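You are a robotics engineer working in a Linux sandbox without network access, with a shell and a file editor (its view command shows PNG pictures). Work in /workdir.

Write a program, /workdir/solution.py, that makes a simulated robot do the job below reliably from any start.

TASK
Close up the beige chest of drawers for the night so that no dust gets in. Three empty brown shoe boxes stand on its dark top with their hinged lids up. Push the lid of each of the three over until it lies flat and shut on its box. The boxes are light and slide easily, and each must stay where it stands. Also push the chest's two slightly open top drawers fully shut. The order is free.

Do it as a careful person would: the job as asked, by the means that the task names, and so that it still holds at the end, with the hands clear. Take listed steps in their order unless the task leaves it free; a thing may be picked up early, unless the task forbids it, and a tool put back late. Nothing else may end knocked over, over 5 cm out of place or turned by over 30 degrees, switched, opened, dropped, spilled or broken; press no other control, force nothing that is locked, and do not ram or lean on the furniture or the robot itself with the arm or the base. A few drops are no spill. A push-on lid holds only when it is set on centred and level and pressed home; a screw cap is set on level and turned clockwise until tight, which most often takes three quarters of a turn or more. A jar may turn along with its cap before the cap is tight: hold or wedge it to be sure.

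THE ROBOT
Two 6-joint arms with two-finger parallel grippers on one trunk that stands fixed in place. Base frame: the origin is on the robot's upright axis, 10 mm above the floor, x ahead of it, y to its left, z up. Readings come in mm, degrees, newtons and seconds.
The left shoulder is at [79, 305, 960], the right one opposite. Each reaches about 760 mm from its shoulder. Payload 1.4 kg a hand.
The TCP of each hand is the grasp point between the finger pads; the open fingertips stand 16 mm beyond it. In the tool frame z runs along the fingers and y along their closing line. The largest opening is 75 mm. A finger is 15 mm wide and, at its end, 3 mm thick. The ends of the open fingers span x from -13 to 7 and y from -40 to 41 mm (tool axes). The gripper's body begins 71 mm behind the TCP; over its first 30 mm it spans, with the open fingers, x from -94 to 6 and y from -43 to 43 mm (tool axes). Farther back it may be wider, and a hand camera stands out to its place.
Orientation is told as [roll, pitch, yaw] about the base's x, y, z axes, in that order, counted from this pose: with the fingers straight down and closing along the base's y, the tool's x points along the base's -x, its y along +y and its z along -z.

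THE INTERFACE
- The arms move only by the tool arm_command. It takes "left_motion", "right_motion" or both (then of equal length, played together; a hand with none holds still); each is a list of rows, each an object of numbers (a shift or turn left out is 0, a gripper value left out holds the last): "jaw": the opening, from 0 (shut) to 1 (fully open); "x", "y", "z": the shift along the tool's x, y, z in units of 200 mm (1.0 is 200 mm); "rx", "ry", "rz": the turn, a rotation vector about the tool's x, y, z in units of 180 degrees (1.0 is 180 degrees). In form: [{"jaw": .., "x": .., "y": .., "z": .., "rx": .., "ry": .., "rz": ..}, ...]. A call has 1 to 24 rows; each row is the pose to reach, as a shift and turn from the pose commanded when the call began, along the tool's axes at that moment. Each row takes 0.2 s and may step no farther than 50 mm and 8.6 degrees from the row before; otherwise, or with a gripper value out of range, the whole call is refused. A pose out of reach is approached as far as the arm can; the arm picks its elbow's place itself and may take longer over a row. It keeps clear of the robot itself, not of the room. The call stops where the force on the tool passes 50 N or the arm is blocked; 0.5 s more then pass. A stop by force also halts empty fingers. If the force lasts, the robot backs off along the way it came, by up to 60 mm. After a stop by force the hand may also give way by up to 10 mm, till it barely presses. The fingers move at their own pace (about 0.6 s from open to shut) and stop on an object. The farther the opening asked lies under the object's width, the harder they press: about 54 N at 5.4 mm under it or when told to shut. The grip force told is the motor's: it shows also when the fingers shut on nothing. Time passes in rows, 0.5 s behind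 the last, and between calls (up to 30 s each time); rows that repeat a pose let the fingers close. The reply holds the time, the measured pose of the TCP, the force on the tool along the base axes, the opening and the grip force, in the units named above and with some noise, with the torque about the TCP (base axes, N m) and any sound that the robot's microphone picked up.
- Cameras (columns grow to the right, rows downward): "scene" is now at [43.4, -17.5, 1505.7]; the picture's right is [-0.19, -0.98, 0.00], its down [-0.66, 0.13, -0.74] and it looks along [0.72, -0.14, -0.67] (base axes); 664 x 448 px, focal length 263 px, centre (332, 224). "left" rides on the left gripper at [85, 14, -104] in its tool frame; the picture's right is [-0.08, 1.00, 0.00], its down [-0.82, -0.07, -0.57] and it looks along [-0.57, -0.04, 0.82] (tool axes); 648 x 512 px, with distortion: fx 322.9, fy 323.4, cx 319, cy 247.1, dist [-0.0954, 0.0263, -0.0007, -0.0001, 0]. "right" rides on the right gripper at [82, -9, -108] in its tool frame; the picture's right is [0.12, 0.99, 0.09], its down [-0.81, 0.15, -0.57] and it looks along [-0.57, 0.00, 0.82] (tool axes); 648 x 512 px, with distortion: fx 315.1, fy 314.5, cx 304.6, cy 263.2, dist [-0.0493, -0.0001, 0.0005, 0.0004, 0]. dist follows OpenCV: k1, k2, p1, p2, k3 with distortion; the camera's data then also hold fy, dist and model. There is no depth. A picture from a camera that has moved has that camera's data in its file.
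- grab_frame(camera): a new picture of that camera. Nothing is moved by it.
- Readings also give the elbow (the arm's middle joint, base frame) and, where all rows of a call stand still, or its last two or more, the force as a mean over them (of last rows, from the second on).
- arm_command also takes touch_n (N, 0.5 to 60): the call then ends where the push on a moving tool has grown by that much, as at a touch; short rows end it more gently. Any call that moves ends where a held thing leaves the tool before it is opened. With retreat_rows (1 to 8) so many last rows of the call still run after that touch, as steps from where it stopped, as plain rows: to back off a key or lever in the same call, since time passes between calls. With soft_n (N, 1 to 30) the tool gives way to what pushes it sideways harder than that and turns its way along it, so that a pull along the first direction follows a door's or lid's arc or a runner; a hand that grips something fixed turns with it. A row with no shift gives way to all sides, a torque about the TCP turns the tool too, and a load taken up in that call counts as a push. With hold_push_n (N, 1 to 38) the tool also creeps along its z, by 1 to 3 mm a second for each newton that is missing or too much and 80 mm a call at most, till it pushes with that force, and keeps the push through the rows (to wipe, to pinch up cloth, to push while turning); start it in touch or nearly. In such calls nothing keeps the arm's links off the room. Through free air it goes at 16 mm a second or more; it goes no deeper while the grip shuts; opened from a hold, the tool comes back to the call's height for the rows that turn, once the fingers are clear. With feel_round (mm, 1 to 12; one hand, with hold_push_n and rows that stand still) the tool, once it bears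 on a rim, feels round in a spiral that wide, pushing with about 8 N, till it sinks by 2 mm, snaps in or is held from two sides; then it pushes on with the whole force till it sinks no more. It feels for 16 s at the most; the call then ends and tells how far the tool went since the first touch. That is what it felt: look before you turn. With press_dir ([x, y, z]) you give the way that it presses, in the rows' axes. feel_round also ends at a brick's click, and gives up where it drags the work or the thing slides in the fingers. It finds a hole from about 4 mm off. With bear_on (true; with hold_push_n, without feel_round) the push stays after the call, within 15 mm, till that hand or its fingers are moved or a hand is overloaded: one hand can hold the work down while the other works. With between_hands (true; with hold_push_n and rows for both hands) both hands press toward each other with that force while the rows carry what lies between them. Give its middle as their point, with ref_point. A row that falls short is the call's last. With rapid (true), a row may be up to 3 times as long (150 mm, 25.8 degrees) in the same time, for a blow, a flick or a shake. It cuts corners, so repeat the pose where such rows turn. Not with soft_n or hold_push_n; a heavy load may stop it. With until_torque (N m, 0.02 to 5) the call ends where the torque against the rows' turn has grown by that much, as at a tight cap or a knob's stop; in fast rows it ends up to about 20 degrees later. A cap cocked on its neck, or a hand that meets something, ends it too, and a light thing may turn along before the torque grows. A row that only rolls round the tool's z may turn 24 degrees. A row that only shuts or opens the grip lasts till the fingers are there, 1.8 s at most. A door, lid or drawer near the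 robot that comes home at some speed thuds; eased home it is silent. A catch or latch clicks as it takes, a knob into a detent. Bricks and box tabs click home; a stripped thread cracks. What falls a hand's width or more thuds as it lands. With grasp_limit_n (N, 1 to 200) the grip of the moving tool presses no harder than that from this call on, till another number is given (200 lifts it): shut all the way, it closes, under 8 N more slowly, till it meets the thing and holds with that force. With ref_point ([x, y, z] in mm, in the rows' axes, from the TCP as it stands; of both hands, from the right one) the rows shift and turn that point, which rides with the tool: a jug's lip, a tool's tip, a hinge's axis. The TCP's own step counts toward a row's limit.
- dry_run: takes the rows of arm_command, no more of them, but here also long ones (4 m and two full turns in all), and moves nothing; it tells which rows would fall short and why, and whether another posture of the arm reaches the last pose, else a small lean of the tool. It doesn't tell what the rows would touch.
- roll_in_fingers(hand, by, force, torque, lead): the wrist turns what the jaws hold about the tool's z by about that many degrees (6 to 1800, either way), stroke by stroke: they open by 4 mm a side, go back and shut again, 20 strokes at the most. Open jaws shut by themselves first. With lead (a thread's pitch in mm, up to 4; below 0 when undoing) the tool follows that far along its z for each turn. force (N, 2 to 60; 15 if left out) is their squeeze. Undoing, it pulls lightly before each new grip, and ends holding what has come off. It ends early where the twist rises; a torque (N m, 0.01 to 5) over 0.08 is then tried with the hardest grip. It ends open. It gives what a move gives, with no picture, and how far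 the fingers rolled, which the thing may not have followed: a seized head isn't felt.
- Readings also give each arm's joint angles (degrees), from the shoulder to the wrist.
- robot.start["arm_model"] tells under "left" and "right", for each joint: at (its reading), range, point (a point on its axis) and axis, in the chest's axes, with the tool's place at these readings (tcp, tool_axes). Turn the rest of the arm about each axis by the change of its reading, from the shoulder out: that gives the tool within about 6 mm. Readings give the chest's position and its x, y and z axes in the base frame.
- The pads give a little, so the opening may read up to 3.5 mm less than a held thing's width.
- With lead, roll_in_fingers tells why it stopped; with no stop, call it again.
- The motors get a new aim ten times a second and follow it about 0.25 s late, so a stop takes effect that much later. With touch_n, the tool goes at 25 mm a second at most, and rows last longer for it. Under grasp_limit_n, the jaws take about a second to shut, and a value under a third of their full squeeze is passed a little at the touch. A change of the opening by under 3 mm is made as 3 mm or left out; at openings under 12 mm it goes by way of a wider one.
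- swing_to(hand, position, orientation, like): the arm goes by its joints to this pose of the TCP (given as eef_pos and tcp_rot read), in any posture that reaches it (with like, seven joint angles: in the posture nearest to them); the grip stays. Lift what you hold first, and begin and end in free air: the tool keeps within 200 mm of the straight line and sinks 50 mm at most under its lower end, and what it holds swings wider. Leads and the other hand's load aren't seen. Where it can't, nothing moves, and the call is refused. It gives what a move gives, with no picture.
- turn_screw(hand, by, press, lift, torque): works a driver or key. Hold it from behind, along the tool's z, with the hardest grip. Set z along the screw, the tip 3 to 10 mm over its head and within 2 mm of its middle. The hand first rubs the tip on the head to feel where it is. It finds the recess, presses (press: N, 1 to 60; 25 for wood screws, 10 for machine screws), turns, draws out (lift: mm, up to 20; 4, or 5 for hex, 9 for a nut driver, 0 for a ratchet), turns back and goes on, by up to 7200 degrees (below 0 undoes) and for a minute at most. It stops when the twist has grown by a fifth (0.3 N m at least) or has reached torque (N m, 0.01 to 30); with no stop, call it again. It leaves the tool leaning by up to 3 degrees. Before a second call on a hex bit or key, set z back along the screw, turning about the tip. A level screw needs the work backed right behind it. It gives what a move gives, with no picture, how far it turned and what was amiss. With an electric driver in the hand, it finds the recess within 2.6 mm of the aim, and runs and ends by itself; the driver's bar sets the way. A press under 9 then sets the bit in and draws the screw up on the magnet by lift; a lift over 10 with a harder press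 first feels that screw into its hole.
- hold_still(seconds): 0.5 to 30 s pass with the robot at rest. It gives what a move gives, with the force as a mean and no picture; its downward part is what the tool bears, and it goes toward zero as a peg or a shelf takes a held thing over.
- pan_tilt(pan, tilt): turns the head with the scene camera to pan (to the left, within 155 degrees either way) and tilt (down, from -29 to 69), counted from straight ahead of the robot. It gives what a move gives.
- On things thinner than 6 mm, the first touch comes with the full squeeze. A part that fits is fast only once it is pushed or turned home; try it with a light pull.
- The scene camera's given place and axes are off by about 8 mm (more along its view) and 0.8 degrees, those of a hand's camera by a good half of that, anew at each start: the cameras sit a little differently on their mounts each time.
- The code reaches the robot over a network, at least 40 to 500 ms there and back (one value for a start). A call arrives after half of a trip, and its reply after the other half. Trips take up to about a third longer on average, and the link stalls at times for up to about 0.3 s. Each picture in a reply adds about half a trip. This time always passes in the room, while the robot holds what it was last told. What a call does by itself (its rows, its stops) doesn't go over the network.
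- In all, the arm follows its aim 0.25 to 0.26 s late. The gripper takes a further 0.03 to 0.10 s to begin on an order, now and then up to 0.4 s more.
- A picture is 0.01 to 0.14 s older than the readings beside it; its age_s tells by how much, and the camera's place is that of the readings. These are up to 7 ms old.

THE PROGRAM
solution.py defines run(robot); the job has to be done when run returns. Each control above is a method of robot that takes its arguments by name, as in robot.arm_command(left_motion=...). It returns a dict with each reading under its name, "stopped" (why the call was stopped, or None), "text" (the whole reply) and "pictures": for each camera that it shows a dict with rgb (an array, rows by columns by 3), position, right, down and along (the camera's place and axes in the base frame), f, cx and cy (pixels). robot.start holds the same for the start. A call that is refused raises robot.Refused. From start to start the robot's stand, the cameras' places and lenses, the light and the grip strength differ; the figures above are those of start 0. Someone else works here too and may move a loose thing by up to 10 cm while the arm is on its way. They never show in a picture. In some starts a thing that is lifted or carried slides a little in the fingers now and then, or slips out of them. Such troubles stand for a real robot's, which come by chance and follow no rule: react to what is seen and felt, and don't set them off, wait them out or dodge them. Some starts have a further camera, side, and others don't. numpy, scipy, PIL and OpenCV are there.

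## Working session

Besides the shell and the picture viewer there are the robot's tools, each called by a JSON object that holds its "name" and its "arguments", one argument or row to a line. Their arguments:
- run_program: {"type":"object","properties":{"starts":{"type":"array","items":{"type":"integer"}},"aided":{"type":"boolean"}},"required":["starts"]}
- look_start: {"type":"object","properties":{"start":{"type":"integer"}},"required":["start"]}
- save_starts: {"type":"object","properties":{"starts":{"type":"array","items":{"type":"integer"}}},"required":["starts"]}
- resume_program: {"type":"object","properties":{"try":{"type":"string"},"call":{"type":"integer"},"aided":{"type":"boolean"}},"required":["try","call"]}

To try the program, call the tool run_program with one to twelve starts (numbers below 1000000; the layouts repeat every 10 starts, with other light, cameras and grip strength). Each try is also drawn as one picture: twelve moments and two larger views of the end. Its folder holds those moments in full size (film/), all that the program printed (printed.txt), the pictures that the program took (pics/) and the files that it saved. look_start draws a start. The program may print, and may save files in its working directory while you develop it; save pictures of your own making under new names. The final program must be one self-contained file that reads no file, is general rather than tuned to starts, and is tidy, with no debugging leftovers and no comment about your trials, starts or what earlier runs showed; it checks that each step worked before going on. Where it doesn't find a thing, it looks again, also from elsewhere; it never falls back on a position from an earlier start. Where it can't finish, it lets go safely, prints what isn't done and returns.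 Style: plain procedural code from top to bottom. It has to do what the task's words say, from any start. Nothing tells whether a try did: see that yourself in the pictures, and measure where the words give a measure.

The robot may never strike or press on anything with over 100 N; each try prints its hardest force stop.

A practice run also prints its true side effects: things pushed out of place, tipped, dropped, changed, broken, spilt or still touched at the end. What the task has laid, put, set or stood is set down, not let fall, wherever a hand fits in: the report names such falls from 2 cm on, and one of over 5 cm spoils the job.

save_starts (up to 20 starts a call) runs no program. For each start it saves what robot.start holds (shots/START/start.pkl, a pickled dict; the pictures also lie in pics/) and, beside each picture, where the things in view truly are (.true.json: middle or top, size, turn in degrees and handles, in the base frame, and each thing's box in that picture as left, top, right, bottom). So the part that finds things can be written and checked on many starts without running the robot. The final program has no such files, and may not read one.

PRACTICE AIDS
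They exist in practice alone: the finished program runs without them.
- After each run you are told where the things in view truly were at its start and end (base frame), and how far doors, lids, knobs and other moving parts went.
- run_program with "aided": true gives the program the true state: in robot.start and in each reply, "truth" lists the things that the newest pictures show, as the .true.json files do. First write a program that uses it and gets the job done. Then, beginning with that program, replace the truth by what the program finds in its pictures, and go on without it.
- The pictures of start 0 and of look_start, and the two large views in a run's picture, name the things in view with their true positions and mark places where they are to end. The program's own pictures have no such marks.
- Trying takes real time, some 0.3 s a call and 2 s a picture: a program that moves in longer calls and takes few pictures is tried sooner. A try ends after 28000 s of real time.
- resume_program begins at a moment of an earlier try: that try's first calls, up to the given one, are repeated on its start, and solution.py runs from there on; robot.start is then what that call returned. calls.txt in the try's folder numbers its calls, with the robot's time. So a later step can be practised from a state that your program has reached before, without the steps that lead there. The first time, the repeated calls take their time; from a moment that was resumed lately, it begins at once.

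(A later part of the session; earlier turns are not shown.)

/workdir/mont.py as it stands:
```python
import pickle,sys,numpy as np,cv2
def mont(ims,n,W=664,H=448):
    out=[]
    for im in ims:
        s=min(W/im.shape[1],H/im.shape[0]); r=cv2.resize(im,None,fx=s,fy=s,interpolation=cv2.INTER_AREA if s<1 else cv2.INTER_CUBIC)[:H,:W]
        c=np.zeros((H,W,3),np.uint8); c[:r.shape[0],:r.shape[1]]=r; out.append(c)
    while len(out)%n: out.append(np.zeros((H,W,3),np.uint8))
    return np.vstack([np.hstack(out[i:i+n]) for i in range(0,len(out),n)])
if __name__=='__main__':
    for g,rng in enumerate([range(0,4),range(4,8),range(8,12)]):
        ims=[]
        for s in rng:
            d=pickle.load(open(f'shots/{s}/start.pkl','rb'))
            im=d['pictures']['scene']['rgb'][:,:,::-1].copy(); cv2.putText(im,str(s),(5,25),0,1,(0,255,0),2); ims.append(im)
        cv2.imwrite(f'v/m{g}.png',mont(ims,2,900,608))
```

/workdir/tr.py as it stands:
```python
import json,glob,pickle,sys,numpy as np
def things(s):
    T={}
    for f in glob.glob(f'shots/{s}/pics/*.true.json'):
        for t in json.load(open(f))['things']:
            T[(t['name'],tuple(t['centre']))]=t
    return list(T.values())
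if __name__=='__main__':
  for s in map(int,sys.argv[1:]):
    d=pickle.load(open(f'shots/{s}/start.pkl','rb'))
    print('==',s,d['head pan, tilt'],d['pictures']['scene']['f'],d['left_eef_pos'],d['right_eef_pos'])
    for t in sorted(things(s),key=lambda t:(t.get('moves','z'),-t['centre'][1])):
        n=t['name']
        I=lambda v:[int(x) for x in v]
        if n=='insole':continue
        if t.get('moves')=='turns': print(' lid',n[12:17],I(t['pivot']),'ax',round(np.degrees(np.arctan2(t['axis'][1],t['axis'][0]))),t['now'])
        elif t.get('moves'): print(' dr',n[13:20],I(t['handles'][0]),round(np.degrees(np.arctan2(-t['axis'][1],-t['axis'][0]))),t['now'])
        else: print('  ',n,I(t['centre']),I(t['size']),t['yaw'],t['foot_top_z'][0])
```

{"name": "save_starts", "arguments": {
  "starts": [20,21,22,23,24,25,26,27,28,29,30,31,32,33,34,35,36,37,38,39]
}}

```text
shots/20: start.pkl, pics/000_scene.true.json, pics/000_right.true.json, pics/000_left.true.json
shots/21: start.pkl, pics/000_scene.true.json, pics/000_right.true.json, pics/000_left.true.json, pics/000_side.true.json
shots/22: start.pkl, pics/000_scene.true.json, pics/000_right.true.json, pics/000_left.true.json, pics/000_side.true.json
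shots/23: start.pkl, pics/000_scene.true.json, pics/000_right.true.json, pics/000_left.true.json, pics/000_side.true.json
shots/24: start.pkl, pics/000_scene.true.json, pics/000_right.true.json, pics/000_left.true.json
shots/25: start.pkl, pics/000_scene.true.json, pics/000_right.true.json, pics/000_left.true.json, pics/000_side.true.json
shots/26: start.pkl, pics/000_scene.true.json, pics/000_right.true.json, pics/000_left.true.json, pics/000_side.true.json
shots/27: start.pkl, pics/000_scene.true.json, pics/000_right.true.json, pics/000_left.true.json, pics/000_side.true.json
shots/28: start.pkl, pics/000_scene.true.json, pics/000_right.true.json, pics/000_left.true.json
shots/29: start.pkl, pics/000_scene.true.json, pics/000_right.true.json, pics/000_left.true.json, pics/000_side.true.json
shots/30: start.pkl, pics/000_scene.true.json, pics/000_right.true.json, pics/000_left.true.json, pics/000_side.true.json
shots/31: start.pkl, pics/000_scene.true.json, pics/000_right.true.json, pics/000_left.true.json, pics/000_side.true.json
shots/32: start.pkl, pics/000_scene.true.json, pics/000_right.true.json, pics/000_left.true.json, pics/000_side.true.json
shots/33: start.pkl, pics/000_scene.true.json, pics/000_right.true.json, pics/000_left.true.json, pics/000_side.true.json
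shots/34: start.pkl, pics/000_scene.true.json, pics/000_right.true.json, pics/000_left.true.json, pics/000_side.true.json
shots/35: start.pkl, pics/000_scene.true.json, pics/000_right.true.json, pics/000_left.true.json, pics/000_side.true.json
shots/36: start.pkl, pics/000_scene.true.json, pics/000_right.true.json, pics/000_left.true.json
shots/37: start.pkl, pics/000_scene.true.json, pics/000_right.true.json, pics/000_left.true.json, pics/000_side.true.json
shots/38: start.pkl, pics/000_scene.true.json, pics/000_right.true.json, pics/000_left.true.json
shots/39: start.pkl, pics/000_scene.true.json, pics/000_right.true.json, pics/000_left.true.json, pics/000_side.true.json
```

{"name": "save_starts", "arguments": {
  "starts": [40,41,42,43,44,45,46,47,48,49,50,51,52,53,54,55,56,57,58,59]
}}

```text
shots/40: start.pkl, pics/000_scene.true.json, pics/000_right.true.json, pics/000_left.true.json, pics/000_side.true.json
shots/41: start.pkl, pics/000_scene.true.json, pics/000_right.true.json, pics/000_left.true.json, pics/000_side.true.json
shots/42: start.pkl, pics/000_scene.true.json, pics/000_right.true.json, pics/000_left.true.json, pics/000_side.true.json
shots/43: start.pkl, pics/000_scene.true.json, pics/000_right.true.json, pics/000_left.true.json, pics/000_side.true.json
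shots/44: start.pkl, pics/000_scene.true.json, pics/000_right.true.json, pics/000_left.true.json
shots/45: start.pkl, pics/000_scene.true.json, pics/000_right.true.json, pics/000_left.true.json, pics/000_side.true.json
shots/46: start.pkl, pics/000_scene.true.json, pics/000_right.true.json, pics/000_left.true.json, pics/000_side.true.json
shots/47: start.pkl, pics/000_scene.true.json, pics/000_right.true.json, pics/000_left.true.json, pics/000_side.true.json
shots/48: start.pkl, pics/000_scene.true.json, pics/000_right.true.json, pics/000_left.true.json
shots/49: start.pkl, pics/000_scene.true.json, pics/000_right.true.json, pics/000_left.true.json, pics/000_side.true.json
shots/50: start.pkl, pics/000_scene.true.json, pics/000_right.true.json, pics/000_left.true.json, pics/000_side.true.json
shots/51: start.pkl, pics/000_scene.true.json, pics/000_right.true.json, pics/000_left.true.json
shots/52: start.pkl, pics/000_scene.true.json, pics/000_right.true.json, pics/000_left.true.json, pics/000_side.true.json
shots/53: start.pkl, pics/000_scene.true.json, pics/000_right.true.json, pics/000_left.true.json
shots/54: start.pkl, pics/000_scene.true.json, pics/000_right.true.json, pics/000_left.true.json, pics/000_side.true.json
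shots/55: start.pkl, pics/000_scene.true.json, pics/000_right.true.json, pics/000_left.true.json, pics/000_side.true.json
shots/56: start.pkl, pics/000_scene.true.json, pics/000_right.true.json, pics/000_left.true.json, pics/000_side.true.json
shots/57: start.pkl, pics/000_scene.true.json, pics/000_right.true.json, pics/000_left.true.json
shots/58: start.pkl, pics/000_scene.true.json, pics/000_right.true.json, pics/000_left.true.json
shots/59: start.pkl, pics/000_scene.true.json, pics/000_right.true.json, pics/000_left.true.json, pics/000_side.true.json
```

```bash
cd /workdir; cat > st.py <<'E'
from tr import *
import os
for s in sorted(map(int,os.listdir('shots')),key=lambda s:(s%10,s)):
    T=things(s)
    d1=[t for t in T if 'first column first' in t['name']][0]
    d2=[t for t in T if 'second column first' in t['name']][0]
    h1=np.array(d1['handles'][0]);h2=np.array(d2['handles'][0])
    v=(h1-h2)[:2]; 
    ax=-np.array(d1['axis'][:2]);ax/=np.linalg.norm(ax)
    sc=h1[2]+10; sc/=874
    if abs(d1['now']-d2['now'])<.5: ay=v/np.linalg.norm(v); ax=np.array([ay[1],-ay[0]])
    ay=np.array([-ax[1],ax[0]])
    yaw=np.degrees(np.arctan2(ax[1],ax[0]))
    o=(h1[:2]+ax*d1['now']+h2[:2]+ax*d2['now'])/2
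    bx=[t for t in T if t['name']=='shoe box']
    r=f"{s:2d} sc{d1['shut_open'][1]/420:.3f} z{bx[0]['foot_top_z'][0]:.0f} L{bx[0]['size'][0]/(d1['shut_open'][1]/420):.0f} o{o[0]:.0f},{o[1]:.0f} y{yaw:.0f} d{d1['now']:.0f},{d2['now']:.0f}"
    for n in ['five','six','seven']:
        l=[t for t in T if n in t['name'] and 'lid' in t['name']]
        if not l: r+=' | -';continue
        l=l[0]
        p=np.array(l['pivot'][:2])-o
        a=(np.degrees(np.arctan2(l['axis'][1],l['axis'][0]))-yaw+90)%180-90
        r+=f" |{p@ax/sc:.0f} {p@ay/sc:.0f} {a:.0f} {l['now']:.0f}"
    print(r)
E
python3 st.py
```

```text
 0 sc1.000 z990 L300 o376,-94 y-7 d60,60 |192 182 -8 85 |213 -104 6 90 |191 -159 4 93
10 sc0.921 z911 L300 o376,-32 y-7 d55,55 |193 181 -8 85 |201 -97 -0 90 |201 -173 -0 93
20 sc0.921 z911 L300 o376,-32 y-7 d55,55 |193 181 -8 85 |201 -97 -0 90 |201 -173 -0 93
30 sc1.000 z990 L300 o376,-94 y-7 d60,60 |192 182 -8 85 |213 -104 6 90 |191 -159 4 93
40 sc0.921 z911 L300 o376,-32 y-7 d55,55 |193 181 -8 85 |201 -97 -0 90 |201 -173 -0 93
50 sc0.921 z911 L300 o376,-32 y-7 d55,55 |193 181 -8 85 |201 -97 -0 90 |201 -173 -0 93
 1 sc0.955 z958 L300 o393,211 y-7 d57,57 |205 177 1 97 |195 -91 -5 96 |215 -163 -4 88
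11 sc0.955 z958 L300 o393,211 y-7 d57,57 |205 177 1 97 |195 -91 -5 96 |215 -163 -4 88
21 sc0.955 z958 L300 o393,211 y-7 d57,57 |205 177 1 97 |195 -91 -5 96 |215 -163 -4 88
31 sc0.955 z958 L300 o393,211 y-7 d57,57 |205 177 1 97 |195 -91 -5 96 |215 -163 -4 88
41 sc0.955 z958 L300 o393,211 y-7 d57,57 |205 177 1 97 |195 -91 -5 96 |215 -163 -4 88
51 sc0.955 z958 L300 o393,211 y-7 d57,57 |205 177 1 97 |195 -91 -5 96 |215 -163 -4 88
 2 sc0.960 z966 L300 o334,253 y2 d58,58 |198 186 1 97 |221 -92 10 85 |216 -173 -6 93
12 sc0.960 z966 L300 o334,253 y2 d58,58 |198 186 1 97 |221 -92 10 85 |216 -173 -6 93
22 sc0.960 z966 L300 o334,253 y2 d58,58 |198 186 1 97 |221 -92 10 85 |216 -173 -6 93
32 sc0.960 z966 L300 o334,253 y2 d58,58 |198 186 1 97 |221 -92 10 85 |216 -173 -6 93
42 sc0.960 z966 L300 o334,253 y2 d58,58 |198 186 1 97 |221 -92 10 85 |216 -173 -6 93
52 sc0.960 z966 L300 o334,253 y2 d58,58 |198 186 1 97 |221 -92 10 85 |216 -173 -6 93
 3 sc0.967 z968 L300 o340,242 y-3 d58,58 |193 174 1 108 |204 -99 3 90 |215 -170 -5 93
13 sc0.967 z968 L300 o340,242 y-3 d58,58 |193 174 1 108 |204 -99 3 90 |215 -170 -5 93
23 sc0.967 z968 L300 o340,242 y-3 d58,58 |193 174 1 108 |204 -99 3 90 |215 -170 -5 93
33 sc0.967 z968 L300 o340,242 y-3 d58,58 |193 174 1 108 |204 -99 3 90 |215 -170 -5 93
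43 sc0.967 z968 L300 o340,242 y-3 d58,58 |193 174 1 108 |204 -99 3 90 |215 -170 -5 93
53 sc0.967 z968 L300 o340,242 y-3 d58,58 |193 174 1 108 |204 -99 3 90 |215 -170 -5 93
 4 sc0.960 z957 L300 o434,224 y-6 d58,58 |205 181 2 91 |218 -90 8 89 |211 -171 -6 93
14 sc0.960 z957 L300 o434,224 y-6 d58,58 |205 181 2 91 |218 -90 8 89 |211 -171 -6 93
24 sc0.960 z957 L300 o434,224 y-6 d58,58 |205 181 2 91 |218 -90 8 89 |211 -171 -6 93
34 sc0.960 z957 L300 o434,224 y-6 d58,58 |205 181 2 91 |218 -90 8 89 |211 -171 -6 93
44 sc0.960 z957 L300 o434,224 y-6 d58,58 |205 181 2 91 |218 -90 8 89 |211 -171 -6 93
54 sc0.960 z957 L300 o434,224 y-6 d58,58 |205 181 2 91 |218 -90 8 89 |211 -171 -6 93
 5 sc0.933 z937 L300 o382,216 y-3 d56,56 |196 181 -0 97 |204 -87 -1 86 |193 -165 5 100
15 sc0.933 z937 L300 o382,216 y-3 d56,56 |196 181 -0 97 |204 -87 -1 86 |193 -165 5 100
25 sc0.933 z937 L300 o382,216 y-3 d56,56 |196 181 -0 97 |204 -87 -1 86 |193 -165 5 100
35 sc0.933 z937 L300 o382,216 y-3 d56,56 |196 181 -0 97 |204 -87 -1 86 |193 -165 5 100
45 sc0.933 z937 L300 o382,216 y-3 d56,56 |196 181 -0 97 |204 -87 -1 86 |193 -165 5 100
55 sc0.933 z937 L300 o382,216 y-3 d56,56 |196 181 -0 97 |204 -87 -1 86 |193 -165 5 100
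 6 sc0.924 z932 L300 o365,275 y2 d55,55 |200 185 3 87 |196 -105 -0 86 |189 -175 6 80
16 sc0.924 z932 L300 o365,275 y2 d55,55 |200 185 3 87 |196 -105 -0 86 |189 -175 6 80
26 sc0.924 z932 L300 o365,275 y2 d55,55 |200 185 3 87 |196 -105 -0 86 |189 -175 6 80
36 sc0.924 z932 L300 o365,275 y2 d55,55 |200 185 3 87 |196 -105 -0 86 |189 -175 6 80
46 sc0.924 z932 L300 o365,275 y2 d55,55 |200 185 3 87 |196 -105 -0 86 |189 -175 6 80
56 sc0.924 z932 L300 o365,275 y2 d55,55 |200 185 3 87 |196 -105 -0 86 |189 -175 6 80
 7 sc1.026 z1028 L300 o379,-313 y-2 d62,62 |201 182 -2 92 |215 -103 5 91 |203 -164 -4 80
17 sc1.026 z1028 L300 o379,-313 y-2 d62,62 |201 182 -2 92 |215 -103 5 91 |203 -164 -4 80
27 sc1.026 z1028 L300 o379,-313 y-2 d62,62 |201 182 -2 92 |215 -103 5 91 |203 -164 -4 80
37 sc1.026 z1028 L300 o379,-313 y-2 d62,62 |201 182 -2 92 |215 -103 5 91 |203 -164 -4 80
47 sc1.026 z1028 L300 o379,-313 y-2 d62,62 |201 182 -2 92 |215 -103 5 91 |203 -164 -4 80
57 sc1.026 z1028 L300 o379,-313 y-2 d62,62 |201 182 -2 92 |215 -103 5 91 |203 -164 -4 80
 8 sc0.948 z955 L300 o465,-6 y-1 d57,57 |196 186 -1 86 |190 -87 -6 96 |192 -166 2 100
18 sc0.948 z955 L300 o465,-6 y-1 d57,57 |196 186 -1 86 |190 -87 -6 96 |192 -166 2 100
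28 sc0.948 z955 L300 o465,-6 y-1 d57,57 |196 186 -1 86 |190 -87 -6 96 |192 -166 2 100
38 sc0.948 z955 L300 o465,-6 y-1 d57,57 |196 186 -1 86 |190 -87 -6 96 |192 -166 2 100
48 sc0.948 z955 L300 o465,-6 y-1 d57,57 |196 186 -1 86 |190 -87 -6 96 |192 -166 2 100
58 sc0.948 z955 L300 o465,-6 y-1 d57,57 |196 186 -1 86 |190 -87 -6 96 |192 -166 2 100
 9 sc0.957 z951 L300 o384,25 y0 d57,57 |199 183 0 90 |207 -100 1 102 |194 -179 4 93
19 sc0.957 z951 L300 o384,25 y0 d57,57 |199 183 0 90 |207 -100 1 102 |194 -179 4 93
29 sc0.957 z951 L300 o384,25 y0 d57,57 |199 183 0 90 |207 -100 1 102 |194 -179 4 93
39 sc0.957 z951 L300 o384,25 y0 d57,57 |199 183 0 90 |207 -100 1 102 |194 -179 4 93
49 sc0.957 z951 L300 o384,25 y0 d57,57 |199 183 0 90 |207 -100 1 102 |194 -179 4 93
59 sc0.957 z951 L300 o384,25 y0 d57,57 |199 183 0 90 |207 -100 1 102 |194 -179 4 93
```

```bash
cd /workdir; python3 -c "
from mont import *
ims=[]
for s in [1,2,3,4,5,7,17,27,9]:
    d=pickle.load(open(f'shots/{s}/start.pkl','rb'))
    im=d['pictures']['side']['rgb'][:,:,::-1].copy(); cv2.putText(im,str(s),(5,25),0,1,(0,255,0),2); ims.append(im)
cv2.imwrite('v/a.png',mont(ims,3,620,400))
S=set()
for s in range(60):
    d=pickle.load(open(f'shots/{s}/start.pkl','rb'))
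    for h in ['left','right']: S.add((s%10,h[0])+tuple(int(round(v,-1)) for v in d[h+'_eef_pos']))
print(sorted(S))
"
```

```text
[(0, 'l', 290, 380, 1030), (0, 'l', 300, 300, 1030), (0, 'l', 310, 300, 1030), (0, 'r', 240, -460, 1030), (1, 'l', 310, 300, 1030), (1, 'r', 240, -460, 1030), (2, 'l', 160, 540, 1030), (2, 'r', 240, -460, 1030), (3, 'l', 170, 540, 1040), (3, 'r', 240, -460, 1030), (4, 'l', 300, 300, 880), (4, 'l', 310, 300, 880), (4, 'r', 310, -300, 880), (5, 'l', 230, 460, 1040), (5, 'l', 240, 460, 1030), (5, 'r', 240, -460, 1030), (6, 'l', 240, 460, 1030), (6, 'r', 310, -300, 890), (7, 'l', 300, 300, 1030), (7, 'l', 310, 300, 1030), (7, 'r', 240, -460, 1030), (8, 'l', 300, 300, 890), (8, 'r', 310, -300, 880), (9, 'l', 240, 460, 1030), (9, 'r', 290, -380, 880)]
```

View /workdir/v/a.png

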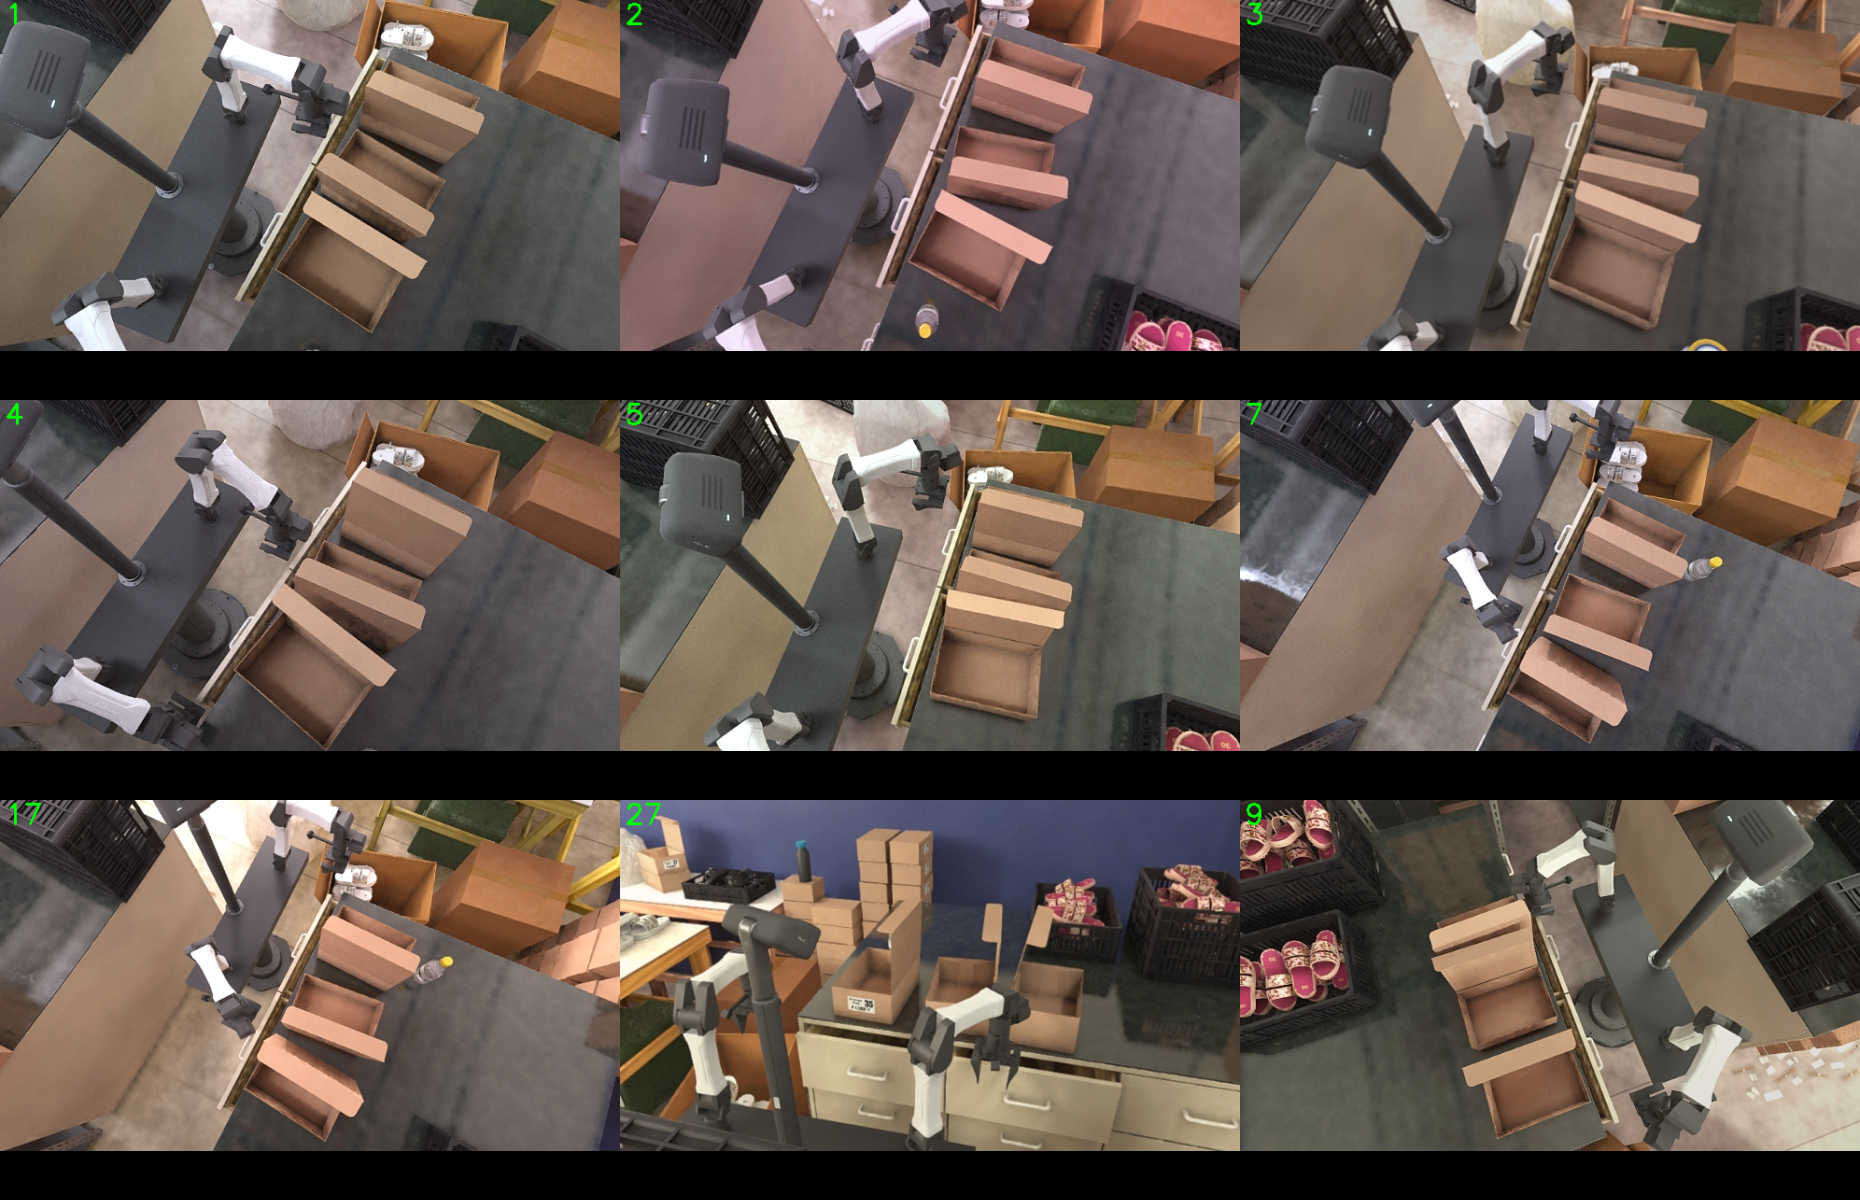

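```bash
cd /workdir; cat > k0.py <<'E'
import pickle,numpy as np
from scipy.spatial.transform import Rotation as Rot
np.set_printoptions(precision=2,suppress=True,linewidth=150)
def fk(m,q):
    R=np.eye(3);t=np.zeros(3);P=[];A=[]
    for i in range(7):
        p=np.array(m['point'][i]);a=np.array(m['axis'][i])
        P.append(R@p+t);A.append(R@a)
        r=Rot.from_rotvec(a*np.radians(q[i]-m['at'][i])).as_matrix()
        t=t+R@(p-r@p);R=R@r
    return R@m['tcp']+t,R@np.array(m['tool_axes']).T,np.array(P),np.array(A)
for s in [1,4]:
  d=pickle.load(open(f'shots/{s}/start.pkl','rb'))
  for h in ['left','right']:
    m=d['arm_model'][h]
    print(h,m['at'],d[h+'_eef_pos'],m['tcp'])
    p,R,P,A=fk(m,[0,0,0,90,0,90,0])
    print(p,R.T.ravel());print(np.hstack([P,A])[[0,1,3,4,5,6]])
E
python3 k0.py
```

```text
left [-0.3, 4.77, 0.0, 87.47, 87.68, 89.53, -0.35] [305.7, 300.2, 1033.0] [305.5, 300.2, 73.1]
[565.33 300.03 280.1 ] [ 0. -0. -1. -0.  1. -0.  1.  0.  0.]
[[ 60.   300.   -40.9    0.     0.    -1.  ]
 [ 80.   300.     0.    -0.     1.     0.  ]
 [ 80.05 299.98 264.02  -0.     1.     0.  ]
 [324.99 299.98 324.04  -0.     1.     0.  ]
 [399.04 299.98 363.54  -0.    -0.     1.  ]
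 [434.29 299.98 324.09  -1.    -0.    -0.  ]]
right [-36.2, 1.32, 0.0, 90.81, 87.52, 90.42, -35.94] [236.9, -463.1, 1034.6] [236.9, -463.0, 74.5]
[ 565.26 -300.02  280.05] [ 0.  0. -1. -0.  1.  0.  1.  0.  0.]
[[  60.   -300.    -40.9     0.      0.      1.  ]
 [  80.04 -299.95    0.     -0.      1.      0.  ]
 [  79.96 -300.02  263.97   -0.      1.      0.  ]
 [ 324.98 -299.99  324.02   -0.      1.      0.  ]
 [ 398.92 -300.02  363.49    0.      0.     -1.  ]
 [ 434.28 -299.98  324.03    1.      0.      0.  ]]
left [-0.14, 7.93, 0.0, 118.35, 53.8, 89.75, -0.28] [305.2, 300.1, 884.7] [305.1, 300.1, -75.4]
[565.29 300.03 279.98] [-0.  0. -1. -0.  1.  0.  1.  0. -0.]
[[ 60.   300.   -40.9    0.     0.    -1.  ]
 [ 80.   299.95   0.    -0.     1.     0.  ]
 [ 79.97 299.96 264.02  -0.     1.     0.  ]
 [325.02 299.99 323.94  -0.     1.     0.  ]
 [398.97 300.   363.45  -0.    -0.     1.  ]
 [434.33 300.05 324.    -1.    -0.     0.  ]]
right [-0.33, 7.96, 0.0, 118.34, 53.37, 90.07, -0.32] [307.0, -301.7, 884.0] [306.9, -301.9, -75.8]
[ 565.32 -300.04  280.07] [ 0. -0. -1. -0.  1. -0.  1.  0.  0.]
[[  60.   -300.    -40.9     0.      0.      1.  ]
 [  80.   -299.98   -0.      0.      1.      0.  ]
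 [  79.94 -299.97  264.04    0.      1.     -0.  ]
 [ 324.97 -299.93  324.05    0.      1.     -0.  ]
 [ 398.99 -300.    363.62    0.     -0.     -1.  ]
 [ 434.27 -299.99  324.12    1.      0.      0.  ]]
```

```bash
cd /workdir; cat > solution.py <<'E'
import numpy as np, time
def show(n,r):
    print('---',n,[k for k in r if k not in ('text',)] if n in('ac','dry','grab') else '',list(r.get('pictures',{})))
    print(r['text'] if n in('ac','dry','grab') else [l for l in r['text'].split('\n') if not l.startswith(('right','chest'))])
def run(robot):
    print([a for a in dir(robot) if not a.startswith('_')])
    show('ac',robot.arm_command(left_motion=[{'jaw':0,'z':-.1},{'z':-.2},{'z':-.2}]))
    show('dry',robot.dry_run(left_motion=[{'z':-.1},{'z':-4}]))
    show('sw',robot.swing_to(hand='left',position=[250,400,1200],orientation=[0,-60,0]))
    show('sw',robot.swing_to(hand='right',position=[250,-400,1200],orientation=[0,-60,0]))
    show('pt',robot.pan_tilt(pan=0,tilt=45))
    show('grab',robot.grab_frame(camera='left'))
    show('hs',robot.hold_still(seconds=.5))
    show('sw',robot.swing_to(hand='left',position=[300,50,1250],orientation=[0,-90,-80]))
    show('g',robot.grab_frame(camera='scene'))
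    show('a',robot.arm_command(left_motion=[{'rz':.5*(i+1)/6} for i in range(6)]))
    show('g',robot.grab_frame(camera='scene'))
    show('a',robot.arm_command(left_motion=[{'rz':-.75*(i+1)/8} for i in range(8)]))
    show('g',robot.grab_frame(camera='scene'))
    show('a',robot.arm_command(left_motion=[{'rz':.5*(i+1)/8} for i in range(8)]))
    show('g',robot.grab_frame(camera='scene'))
E
```

```text
(no output)
```

{"name": "run_program", "arguments": {
  "starts": [8],
  "aided": true
}}

```text
start 8: the program crashed; ended at 8 s after 8 calls; force stops 0; side effects: none; picture: runs/004_start8/film.png
truly, at the start (base frame, mm): size thirty-five praia box lid middle [659.0, 182.0, 1172.0], turned to 86.0 degrees (shut 0.0, open 165.0); size thirty-seven praia box lid middle [648.0, -153.0, 1186.0], turned to 100.1 degrees (shut 0.0, open 165.0); size thirty-six praia box lid middle [646.0, -102.0, 1172.0], turned to 96.0 degrees (shut 0.0, open 165.0); insole chest second column first drawer middle [652.0, -240.0, 794.0], slid to 56.8 (shut 0.0, open 398.0); insole chest first column first drawer middle [659.0, 222.0, 794.0], slid to 56.8 (shut 0.0, open 398.0); insole middle [630.0, -353.0, 742.0], turned -178.0 degrees; insole middle [632.0, -240.0, 742.0], turned -180.0 degrees; shoe box middle [649.0, -265.0, 1014.0], turned 1.0 degrees; insole middle [641.0, 336.0, 742.0], turned -180.0 degrees; shoe box middle [662.0, 266.0, 1006.0], turned 178.0 degrees; insole middle [639.0, 223.0, 742.0], turned 178.0 degrees; insole middle [634.0, -126.0, 742.0], turned -180.0 degrees; insole middle [637.0, 109.0, 742.0], turned 178.0 degrees; water bottle middle [669.0, -498.0, 1056.0], turned -118.0 degrees
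truly, at the end (base frame, mm): size thirty-five praia box lid middle [659.0, 182.0, 1172.0], turned to 86.0 degrees (shut 0.0, open 165.0); size thirty-seven praia box lid middle [648.0, -153.0, 1186.0], turned to 100.1 degrees (shut 0.0, open 165.0); size thirty-six praia box lid middle [646.0, -102.0, 1172.0], turned to 96.0 degrees (shut 0.0, open 165.0); insole chest second column first drawer middle [652.0, -240.0, 794.0], slid to 56.8 (shut 0.0, open 398.0); insole chest first column first drawer middle [659.0, 222.0, 794.0], slid to 56.8 (shut 0.0, open 398.0); lid middle [669.0, -498.0, 1154.0], turned -118.0 degrees
truly, parts that move: size thirty-five praia box lid turns from 0 (shut) to 165 (open) degrees: 86 at the start, 86 to 86 on the way, 86 at the end; size thirty-seven praia box lid turns from 0 (shut) to 165 (open) degrees: 100.1 at the start, 100.1 to 100.1 on the way, 100.1 at the end; size thirty-six praia box lid turns from 0 (shut) to 165 (open) degrees: 96 at the start, 96 to 96 on the way, 96 at the end; insole chest second column first drawer slides from 0 (shut) to 398 (open) mm: 56.8 at the start, 56.8 to 56.8 on the way, 56.8 at the end; insole chest first column first drawer slides from 0 (shut) to 398 (open) mm: 56.8 at the start, 56.8 to 56.8 on the way, 56.8 at the end
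hort', 'truth', 'pictures'] []
left hand would fall short: row 2 (row 2: joint 4 at its end (1 is at the shoulder); short by 703.0 mm and 0.0 degrees; no clear posture reaches the last pose from here)
--- sw  []
['clock: 3.3', 'left_eef_pos: [251.3, 403.2, 1197.5]', 'left_tcp_rot: [0.6, -60.0, 0.5]', 'left_contact_force: [2.1, -2.1, -1.8]', 'left_wrist_torque: [0.04, 0.01, 0.12]', 'left_finger_gap: 0.0', 'left_gripper_force: 43.2', 'left_joint angles: [-55.3, -28.9, 0.0, 87.3, 76.2, 45.4, -35.0]', 'left_elbow: [-0.9, 211.0, 1191.0]', 'head pan, tilt: [-1.4, 43.7]']
--- sw  []
['clock: 4.9', 'left_eef_pos: [250.9, 402.3, 1199.2]', 'left_tcp_rot: [0.7, -60.0, -0.1]', 'left_contact_force: [2.1, -1.3, -2.5]', 'left_wrist_torque: [0.03, 0.0, 0.09]', 'left_finger_gap: 0.0', 'left_gripper_force: 42.9', 'left_joint angles: [-55.8, -28.5, 0.0, 86.4, 77.3, 44.7, -36.0]', 'left_elbow: [0.1, 212.1, 1192.0]', 'head pan, tilt: [-1.4, 43.7]']
--- pt  []
['clock: 6.2', 'left_eef_pos: [250.9, 402.3, 1199.2]', 'left_tcp_rot: [0.7, -60.0, -0.1]', 'left_contact_force: [2.2, -1.7, -2.8]', 'left_wrist_torque: [0.05, -0.02, 0.07]', 'left_finger_gap: 0.0', 'left_gripper_force: 43.1', 'left_joint angles: [-55.8, -28.5, 0.0, 86.4, 77.3, 44.7, -36.0]', 'left_elbow: [0.1, 212.1, 1192.0]', 'head pan, tilt: [-0.1, 44.9]']
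--- grab ['stopped', 'taken', 'truth', 'pictures'] ['left']
taken
--- hs  []
['clock: 8.0', 'left_eef_pos: [250.9, 402.3, 1199.2]', 'left_tcp_rot: [0.7, -60.0, -0.1]', 'left_contact_force: [1.8, -1.4, -2.9]', 'left_mean force: [2.29, -1.53, -2.43]', 'left_wrist_torque: [0.05, 0.01, 0.09]', 'left_finger_gap: 0.0', 'left_gripper_force: 42.8', 'left_joint angles: [-55.8, -28.5, 0.0, 86.4, 77.3, 44.7, -36.0]', 'left_elbow: [0.1, 212.1, 1192.0]', 'head pan, tilt: [-0.1, 44.9]']
Traceback (most recent call last):
  File "solution.py", line 14, in run
    show('sw',robot.swing_to(hand='left',position=[300,50,1250],orientation=[0,-90,-80]))
              ~~~~~~~~~~~~~~^^^^^^^^^^^^^^^^^^^^^^^^^^^^^^^^^^^^^^^^^^^^^^^^^^^^^^^^^^^^
Refused: it found no way there; nothing moved
```

```bash
cd /workdir; ls runs/004_start8 runs/004_start8/*/; head -40 runs/004_start8/printed.txt | cut -c1-900 | head -30; cat runs/004_start8/calls.txt | cut -c1-300
```

```text
runs/004_start8:
calls.txt
film
film.png
pics
printed.txt
solution.py

runs/004_start8/film/:
00_0s.png
01_0s.png
02_0s.png
03_6s.png
04_6s.png
05_6s.png
06_6s.png
07_6s.png
08_6s.png
09_8s.png
10_8s.png
11_8s.png

runs/004_start8/pics/:
000_left.json
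000_left.png
000_right.json
000_right.png
000_scene.json
000_scene.png
007_left.json
007_left.png
['Refused', 'start']
--- ac ['stopped', 'clock', 'left_eef_pos', 'left_tcp_rot', 'left_contact_force', 'left_wrist_torque', 'left_finger_gap', 'left_gripper_force', 'left_joint angles', 'left_elbow', 'right_eef_pos', 'right_tcp_rot', 'right_contact_force', 'right_wrist_torque', 'right_finger_gap', 'right_gripper_force', 'right_joint angles', 'right_elbow', "left joints allow a turn about the tool's z of", 'chest position', 'chest axes', 'head pan, tilt', 'truth', 'pictures'] []
clock: 1.3
left_eef_pos: [301.3, 297.7, 929.6]
left_tcp_rot: [-0.4, 1.3, -0.7]
left_contact_force: [-1.3, -0.4, -2.5]
left_wrist_torque: [0.02, -0.06, 0.0]
left_finger_gap: 0.0
left_gripper_force: 43.2
left_joint angles: [0.3, 5.3, 0.0, 110.8, 65.2, 89.6, -0.3]
left_elbow: [104.1, 300.1, 1222.9]
right_eef_pos: [307.6, -297.7, 884.3]
right_tcp_rot: [0.4, -0.6, 0.6]
right_contact_force: [-0.4, 0.3, 0.3]
right_wrist_torque: [0.01, 0.0, -0.02]
right_finger_gap: 74.9
right_gripper_force: 0.0
right_joint angles: [0.3, 7.9, 0.0, 118.3, 53.2, 89.6, -0.3]
right_elbow: [116.1, -300.0, 1221.1]
left joints allow a turn about the tool's z of: [120.0, -120.0]
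chest position: [0.1, 0.0, 960.0]
chest axes: [[1.0, 0.0, 0.0], [0.0, 1.0, 0.0], [0.0, 0.0, 1.0]]
head pan, tilt: [-1.4, 43.7]
--- dry ['stopped', 'left hand would fall short', 'truth', 'pictures'] []
left hand would fall short: row 2 (row 2: joint 4 at its end (1 is at the shoulder); short by 703.0 mm and 0.0 degrees; no clear posture reaches the last pose from here)
--- sw  []
['clock: 3.3', 'left_eef_pos: [251.3, 403.2, 1197.5]', 'left_tcp_rot: [0.6, -60.0, 0.5]', 'left_contact_force: [2.1, -2.1, -1.8]', 'left_wrist_torque: [0.04, 0.01, 0.12]', 'left_finger_gap: 0.0', 'left_gripper_force: 43.2', 'left_joint angles: [-55.3, -28.9, 0.0, 87.3, 76.2, 45.4, -35.0]', 'left_elbow: [-0.9, 211.0, 1191.0]', 'head pan, tilt: [-1.4, 43.7]']
--- sw  []
['clock: 4.9', 'left_eef_pos: [250.9, 402.3, 1199.2]', 'left_tcp_rot: [0.7, -60.0, -0.1]', 'left_contact_force: [2.1, -1.3, -2.5]', 'left_wrist_torque: [0.03, 0.0, 0.09]', 'left_finger_gap: 0.0', 'left_gripper_force: 42.9', 'left_joint angles: [-55.8, -28.5, 0.0, 86.4, 77.3, 44.7, -36.0]', 'left_elbow: [0.1, 212.1, 1192.0]', 'head pan, tilt: [-1.4, 43.7]']
--- pt  []
1 1.3 s arm_command
2 1.6 s dry_run
3 3.3 s swing_to
4 4.9 s swing_to
5 6.2 s pan_tilt
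6 6.5 s grab_frame
7 8.0 s hold_still
```

View /workdir/runs/004_start8/film.png

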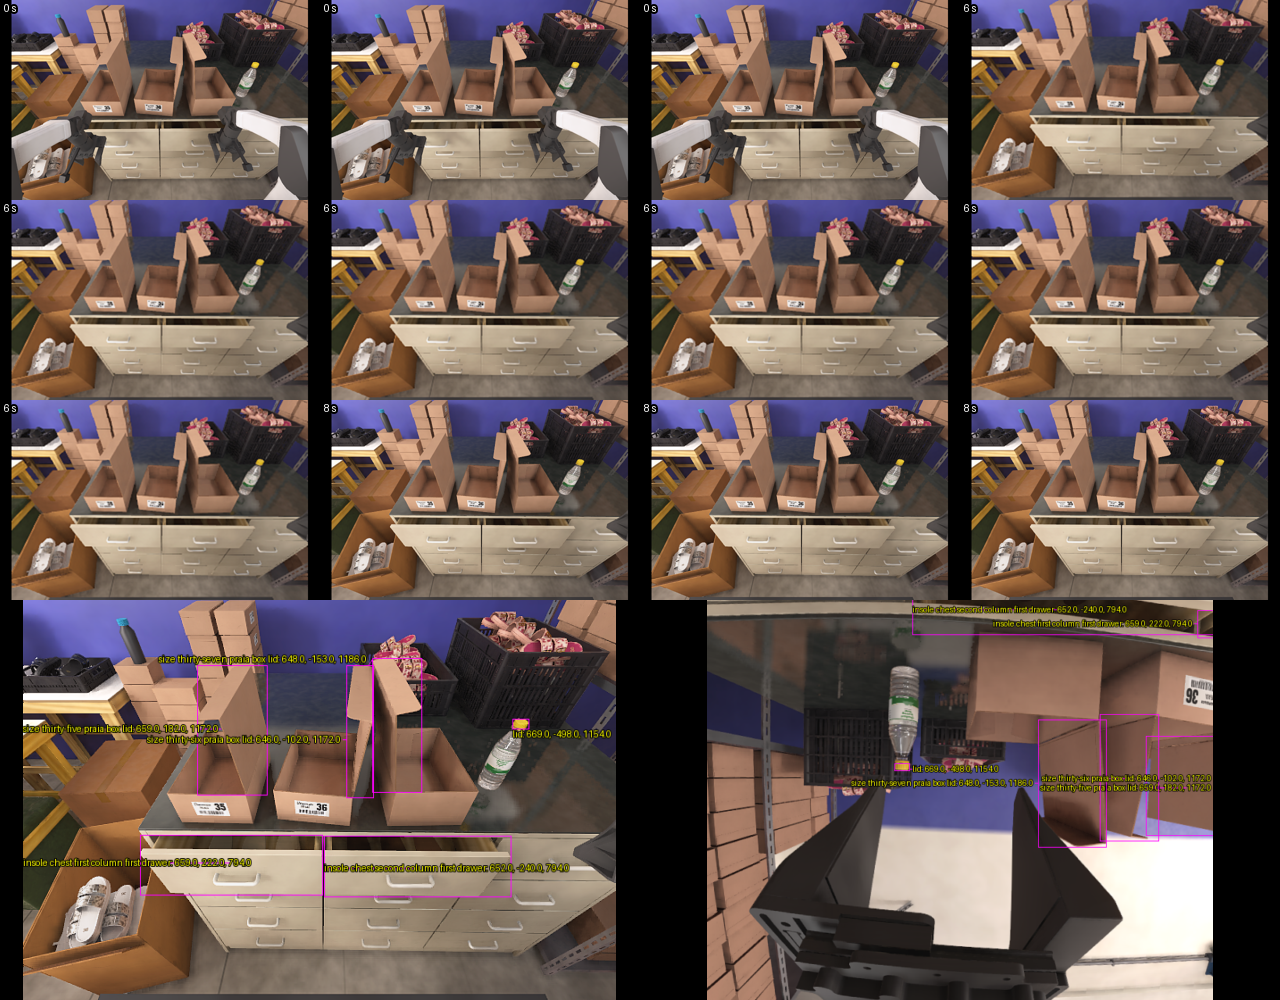

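```bash
cd /workdir; mkdir -p dev; cat > dev/kin0.py <<'E'
import numpy as np, pickle, cv2
from scipy.spatial.transform import Rotation as Rot
np.set_printoptions(precision=1,suppress=True,linewidth=170)
SIDE={'left':1,'right':-1}
DOWN=np.diag([-1.,1,-1])
AHEAD=np.array([[0,0,1.],[0,1,0],[-1,0,0]])
def rx(a): c,s=np.cos(np.radians(a)),np.sin(np.radians(a)); return np.array([[1,0,0],[0,c,-s],[0,s,c]])
def ry(a): c,s=np.cos(np.radians(a)),np.sin(np.radians(a)); return np.array([[c,0,s],[0,1,0],[-s,0,c]])
def rz(a): c,s=np.cos(np.radians(a)),np.sin(np.radians(a)); return np.array([[c,-s,0],[s,c,0],[0,0,1]])
def fk(h,q):
    R=rz(q[0]); p=np.array([60,300*SIDE[h],960.])+R@[20,0,0]
    R=R@ry(q[1]); p=p+R@[0,0,264]
    R=R@ry(q[2]-90); p=p+R@[245,0,60]
    R=R@ry(q[3]); p=p+R@[74,0,0]
    R=R@rz(q[4])@rx(q[5])@AHEAD
    return p+R@[44,0,166.3],R
def ik(h,p,R):
    w=p-R@[44,0,166.3]-[60,300*SIDE[h],960.]
    q1=np.degrees(np.arctan2(w[1],w[0]))
    M=rz(-q1)@R@AHEAD.T
    q5=np.degrees(np.arcsin(M[1,0])); th=np.arctan2(-M[2,0],M[0,0]); q6=np.degrees(np.arctan2(-M[1,2],M[1,1]))
    r=np.hypot(w[0],w[1])-20-74*np.cos(th); z=w[2]+74*np.sin(th)
    d=np.hypot(r,z); F=np.hypot(245,60)
    q2=np.degrees(np.arctan2(r,z)-np.arccos((264**2+d*d-F*F)/(2*264*d)))
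    q3=180-np.degrees(np.arccos((264**2+F*F-d*d)/(2*264*F)))+np.degrees(np.arctan2(60,245))
    return np.array([q1,q2,q3,np.degrees(th)-q2-q3+90,q5,q6])
def joints(r,h):
    j=r[h+'_joint angles'];s=SIDE[h]
    return np.array([-s*j[0],j[1],j[3],j[4],s*(j[5]-90),-s*j[6]])
def pose(r,h):
    return np.array(r[h+'_eef_pos']),Rot.from_euler('xyz',r[h+'_tcp_rot'],degrees=True).as_matrix()@DOWN
def aim(yaw,pitch,roll): return rz(yaw)@ry(pitch)@rx(roll)@AHEAD
CMD={}
def swing(robot,h,p,R):
    r=robot.swing_to(hand=h,position=list(map(float,p)),orientation=Rot.from_matrix(R@DOWN).as_euler('xyz',degrees=True).tolist())
    CMD[h]=(np.array(p,float),R); return r
def send(robot,h,poses,jaw=None,**kw):
    for i in range(0,len(poses),24):
        p0,R0=CMD[h];rows=[]
        for p,R in poses[i:i+24]:
            v=np.r_[R0.T@(p-p0)/200,Rot.from_matrix(R0.T@R).as_rotvec()/np.pi]
            rows.append(dict(zip(['x','y','z','rx','ry','rz'],map(float,v))))
            if jaw is not None: rows[-1]['jaw']=jaw
        r=robot.arm_command(**{h+'_motion':rows},**kw)
        CMD[h]=(p,R)
        if r['stopped']:
            print('STOP',r['stopped']); CMD[h]=pose(r,h); break
    return r
def line(a,b,step=30,turn=6):
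    v=Rot.from_matrix(a[1].T@b[1]).as_rotvec()
    n=max(1,int(np.ceil(max(np.linalg.norm(b[0]-a[0])/step,np.degrees(np.linalg.norm(v))/turn))))
    return [(a[0]+(b[0]-a[0])*t,a[1]@Rot.from_rotvec(v*t).as_matrix()) for t in np.arange(1,n+1)/n]
def jmove(robot,h,q,**kw):
    q0=ik(h,*CMD[h]); n=int(np.abs(q-q0).max()/4)+1
    return send(robot,h,[fk(h,q0+(q-q0)*t) for t in np.arange(1,n+1)/n],**kw)
def rep(n,r,h):
    p,R=pose(r,h)
    print(n,h,r['clock'],'p',p,'err',p-CMD[h][0],np.degrees(Rot.from_matrix(R@CMD[h][1].T).as_rotvec()),'F',r[h+'_contact_force'],'q',joints(r,h),{k:v for k,v in r.items() if not k.startswith(('left_','right_','chest','head','truth','pict','text','clock')) and 'allow' not in k and v})
E
cat dev/kin0.py > solution.py; cat >> solution.py <<'E'
def run(robot):
    for h in SIDE:
        CMD[h]=pose(robot.start,h)
        print(joints(robot.start,h),ik(h,*CMD[h]))
        r=jmove(robot,h,np.array([SIDE[h]*55.,-30,87,76,-SIDE[h]*45,SIDE[h]*35]),jaw=0)
        rep('park',r,h)
        r=swing(robot,h,*CMD[h]); rep('sw',r,h)
    robot.pan_tilt(pan=0,tilt=60)
    h='left'
    for roll in [0,-60,30,110]:
        q=ik(h,np.array([250,0,1250.]),aim(-75,0,roll));print(q)
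        r=jmove(robot,h,q); rep('a',r,h)
        robot.grab_frame(camera='scene')
    robot.grab_frame(camera='left')
    r=jmove(robot,'right',np.array([45.,-75,100,45,30,0])); rep('a',r,'right')
    robot.grab_frame(camera='right')
    r=jmove(robot,'left',np.array([0.,-40,110,50,0,0])); rep('a',r,'left')
    robot.grab_frame(camera='right')
    robot.pan_tilt(pan=90,tilt=60)
    robot.grab_frame(camera='scene')
    robot.pan_tilt(pan=150,tilt=60)
    robot.grab_frame(camera='scene')
E
```

```text
(no output)
```

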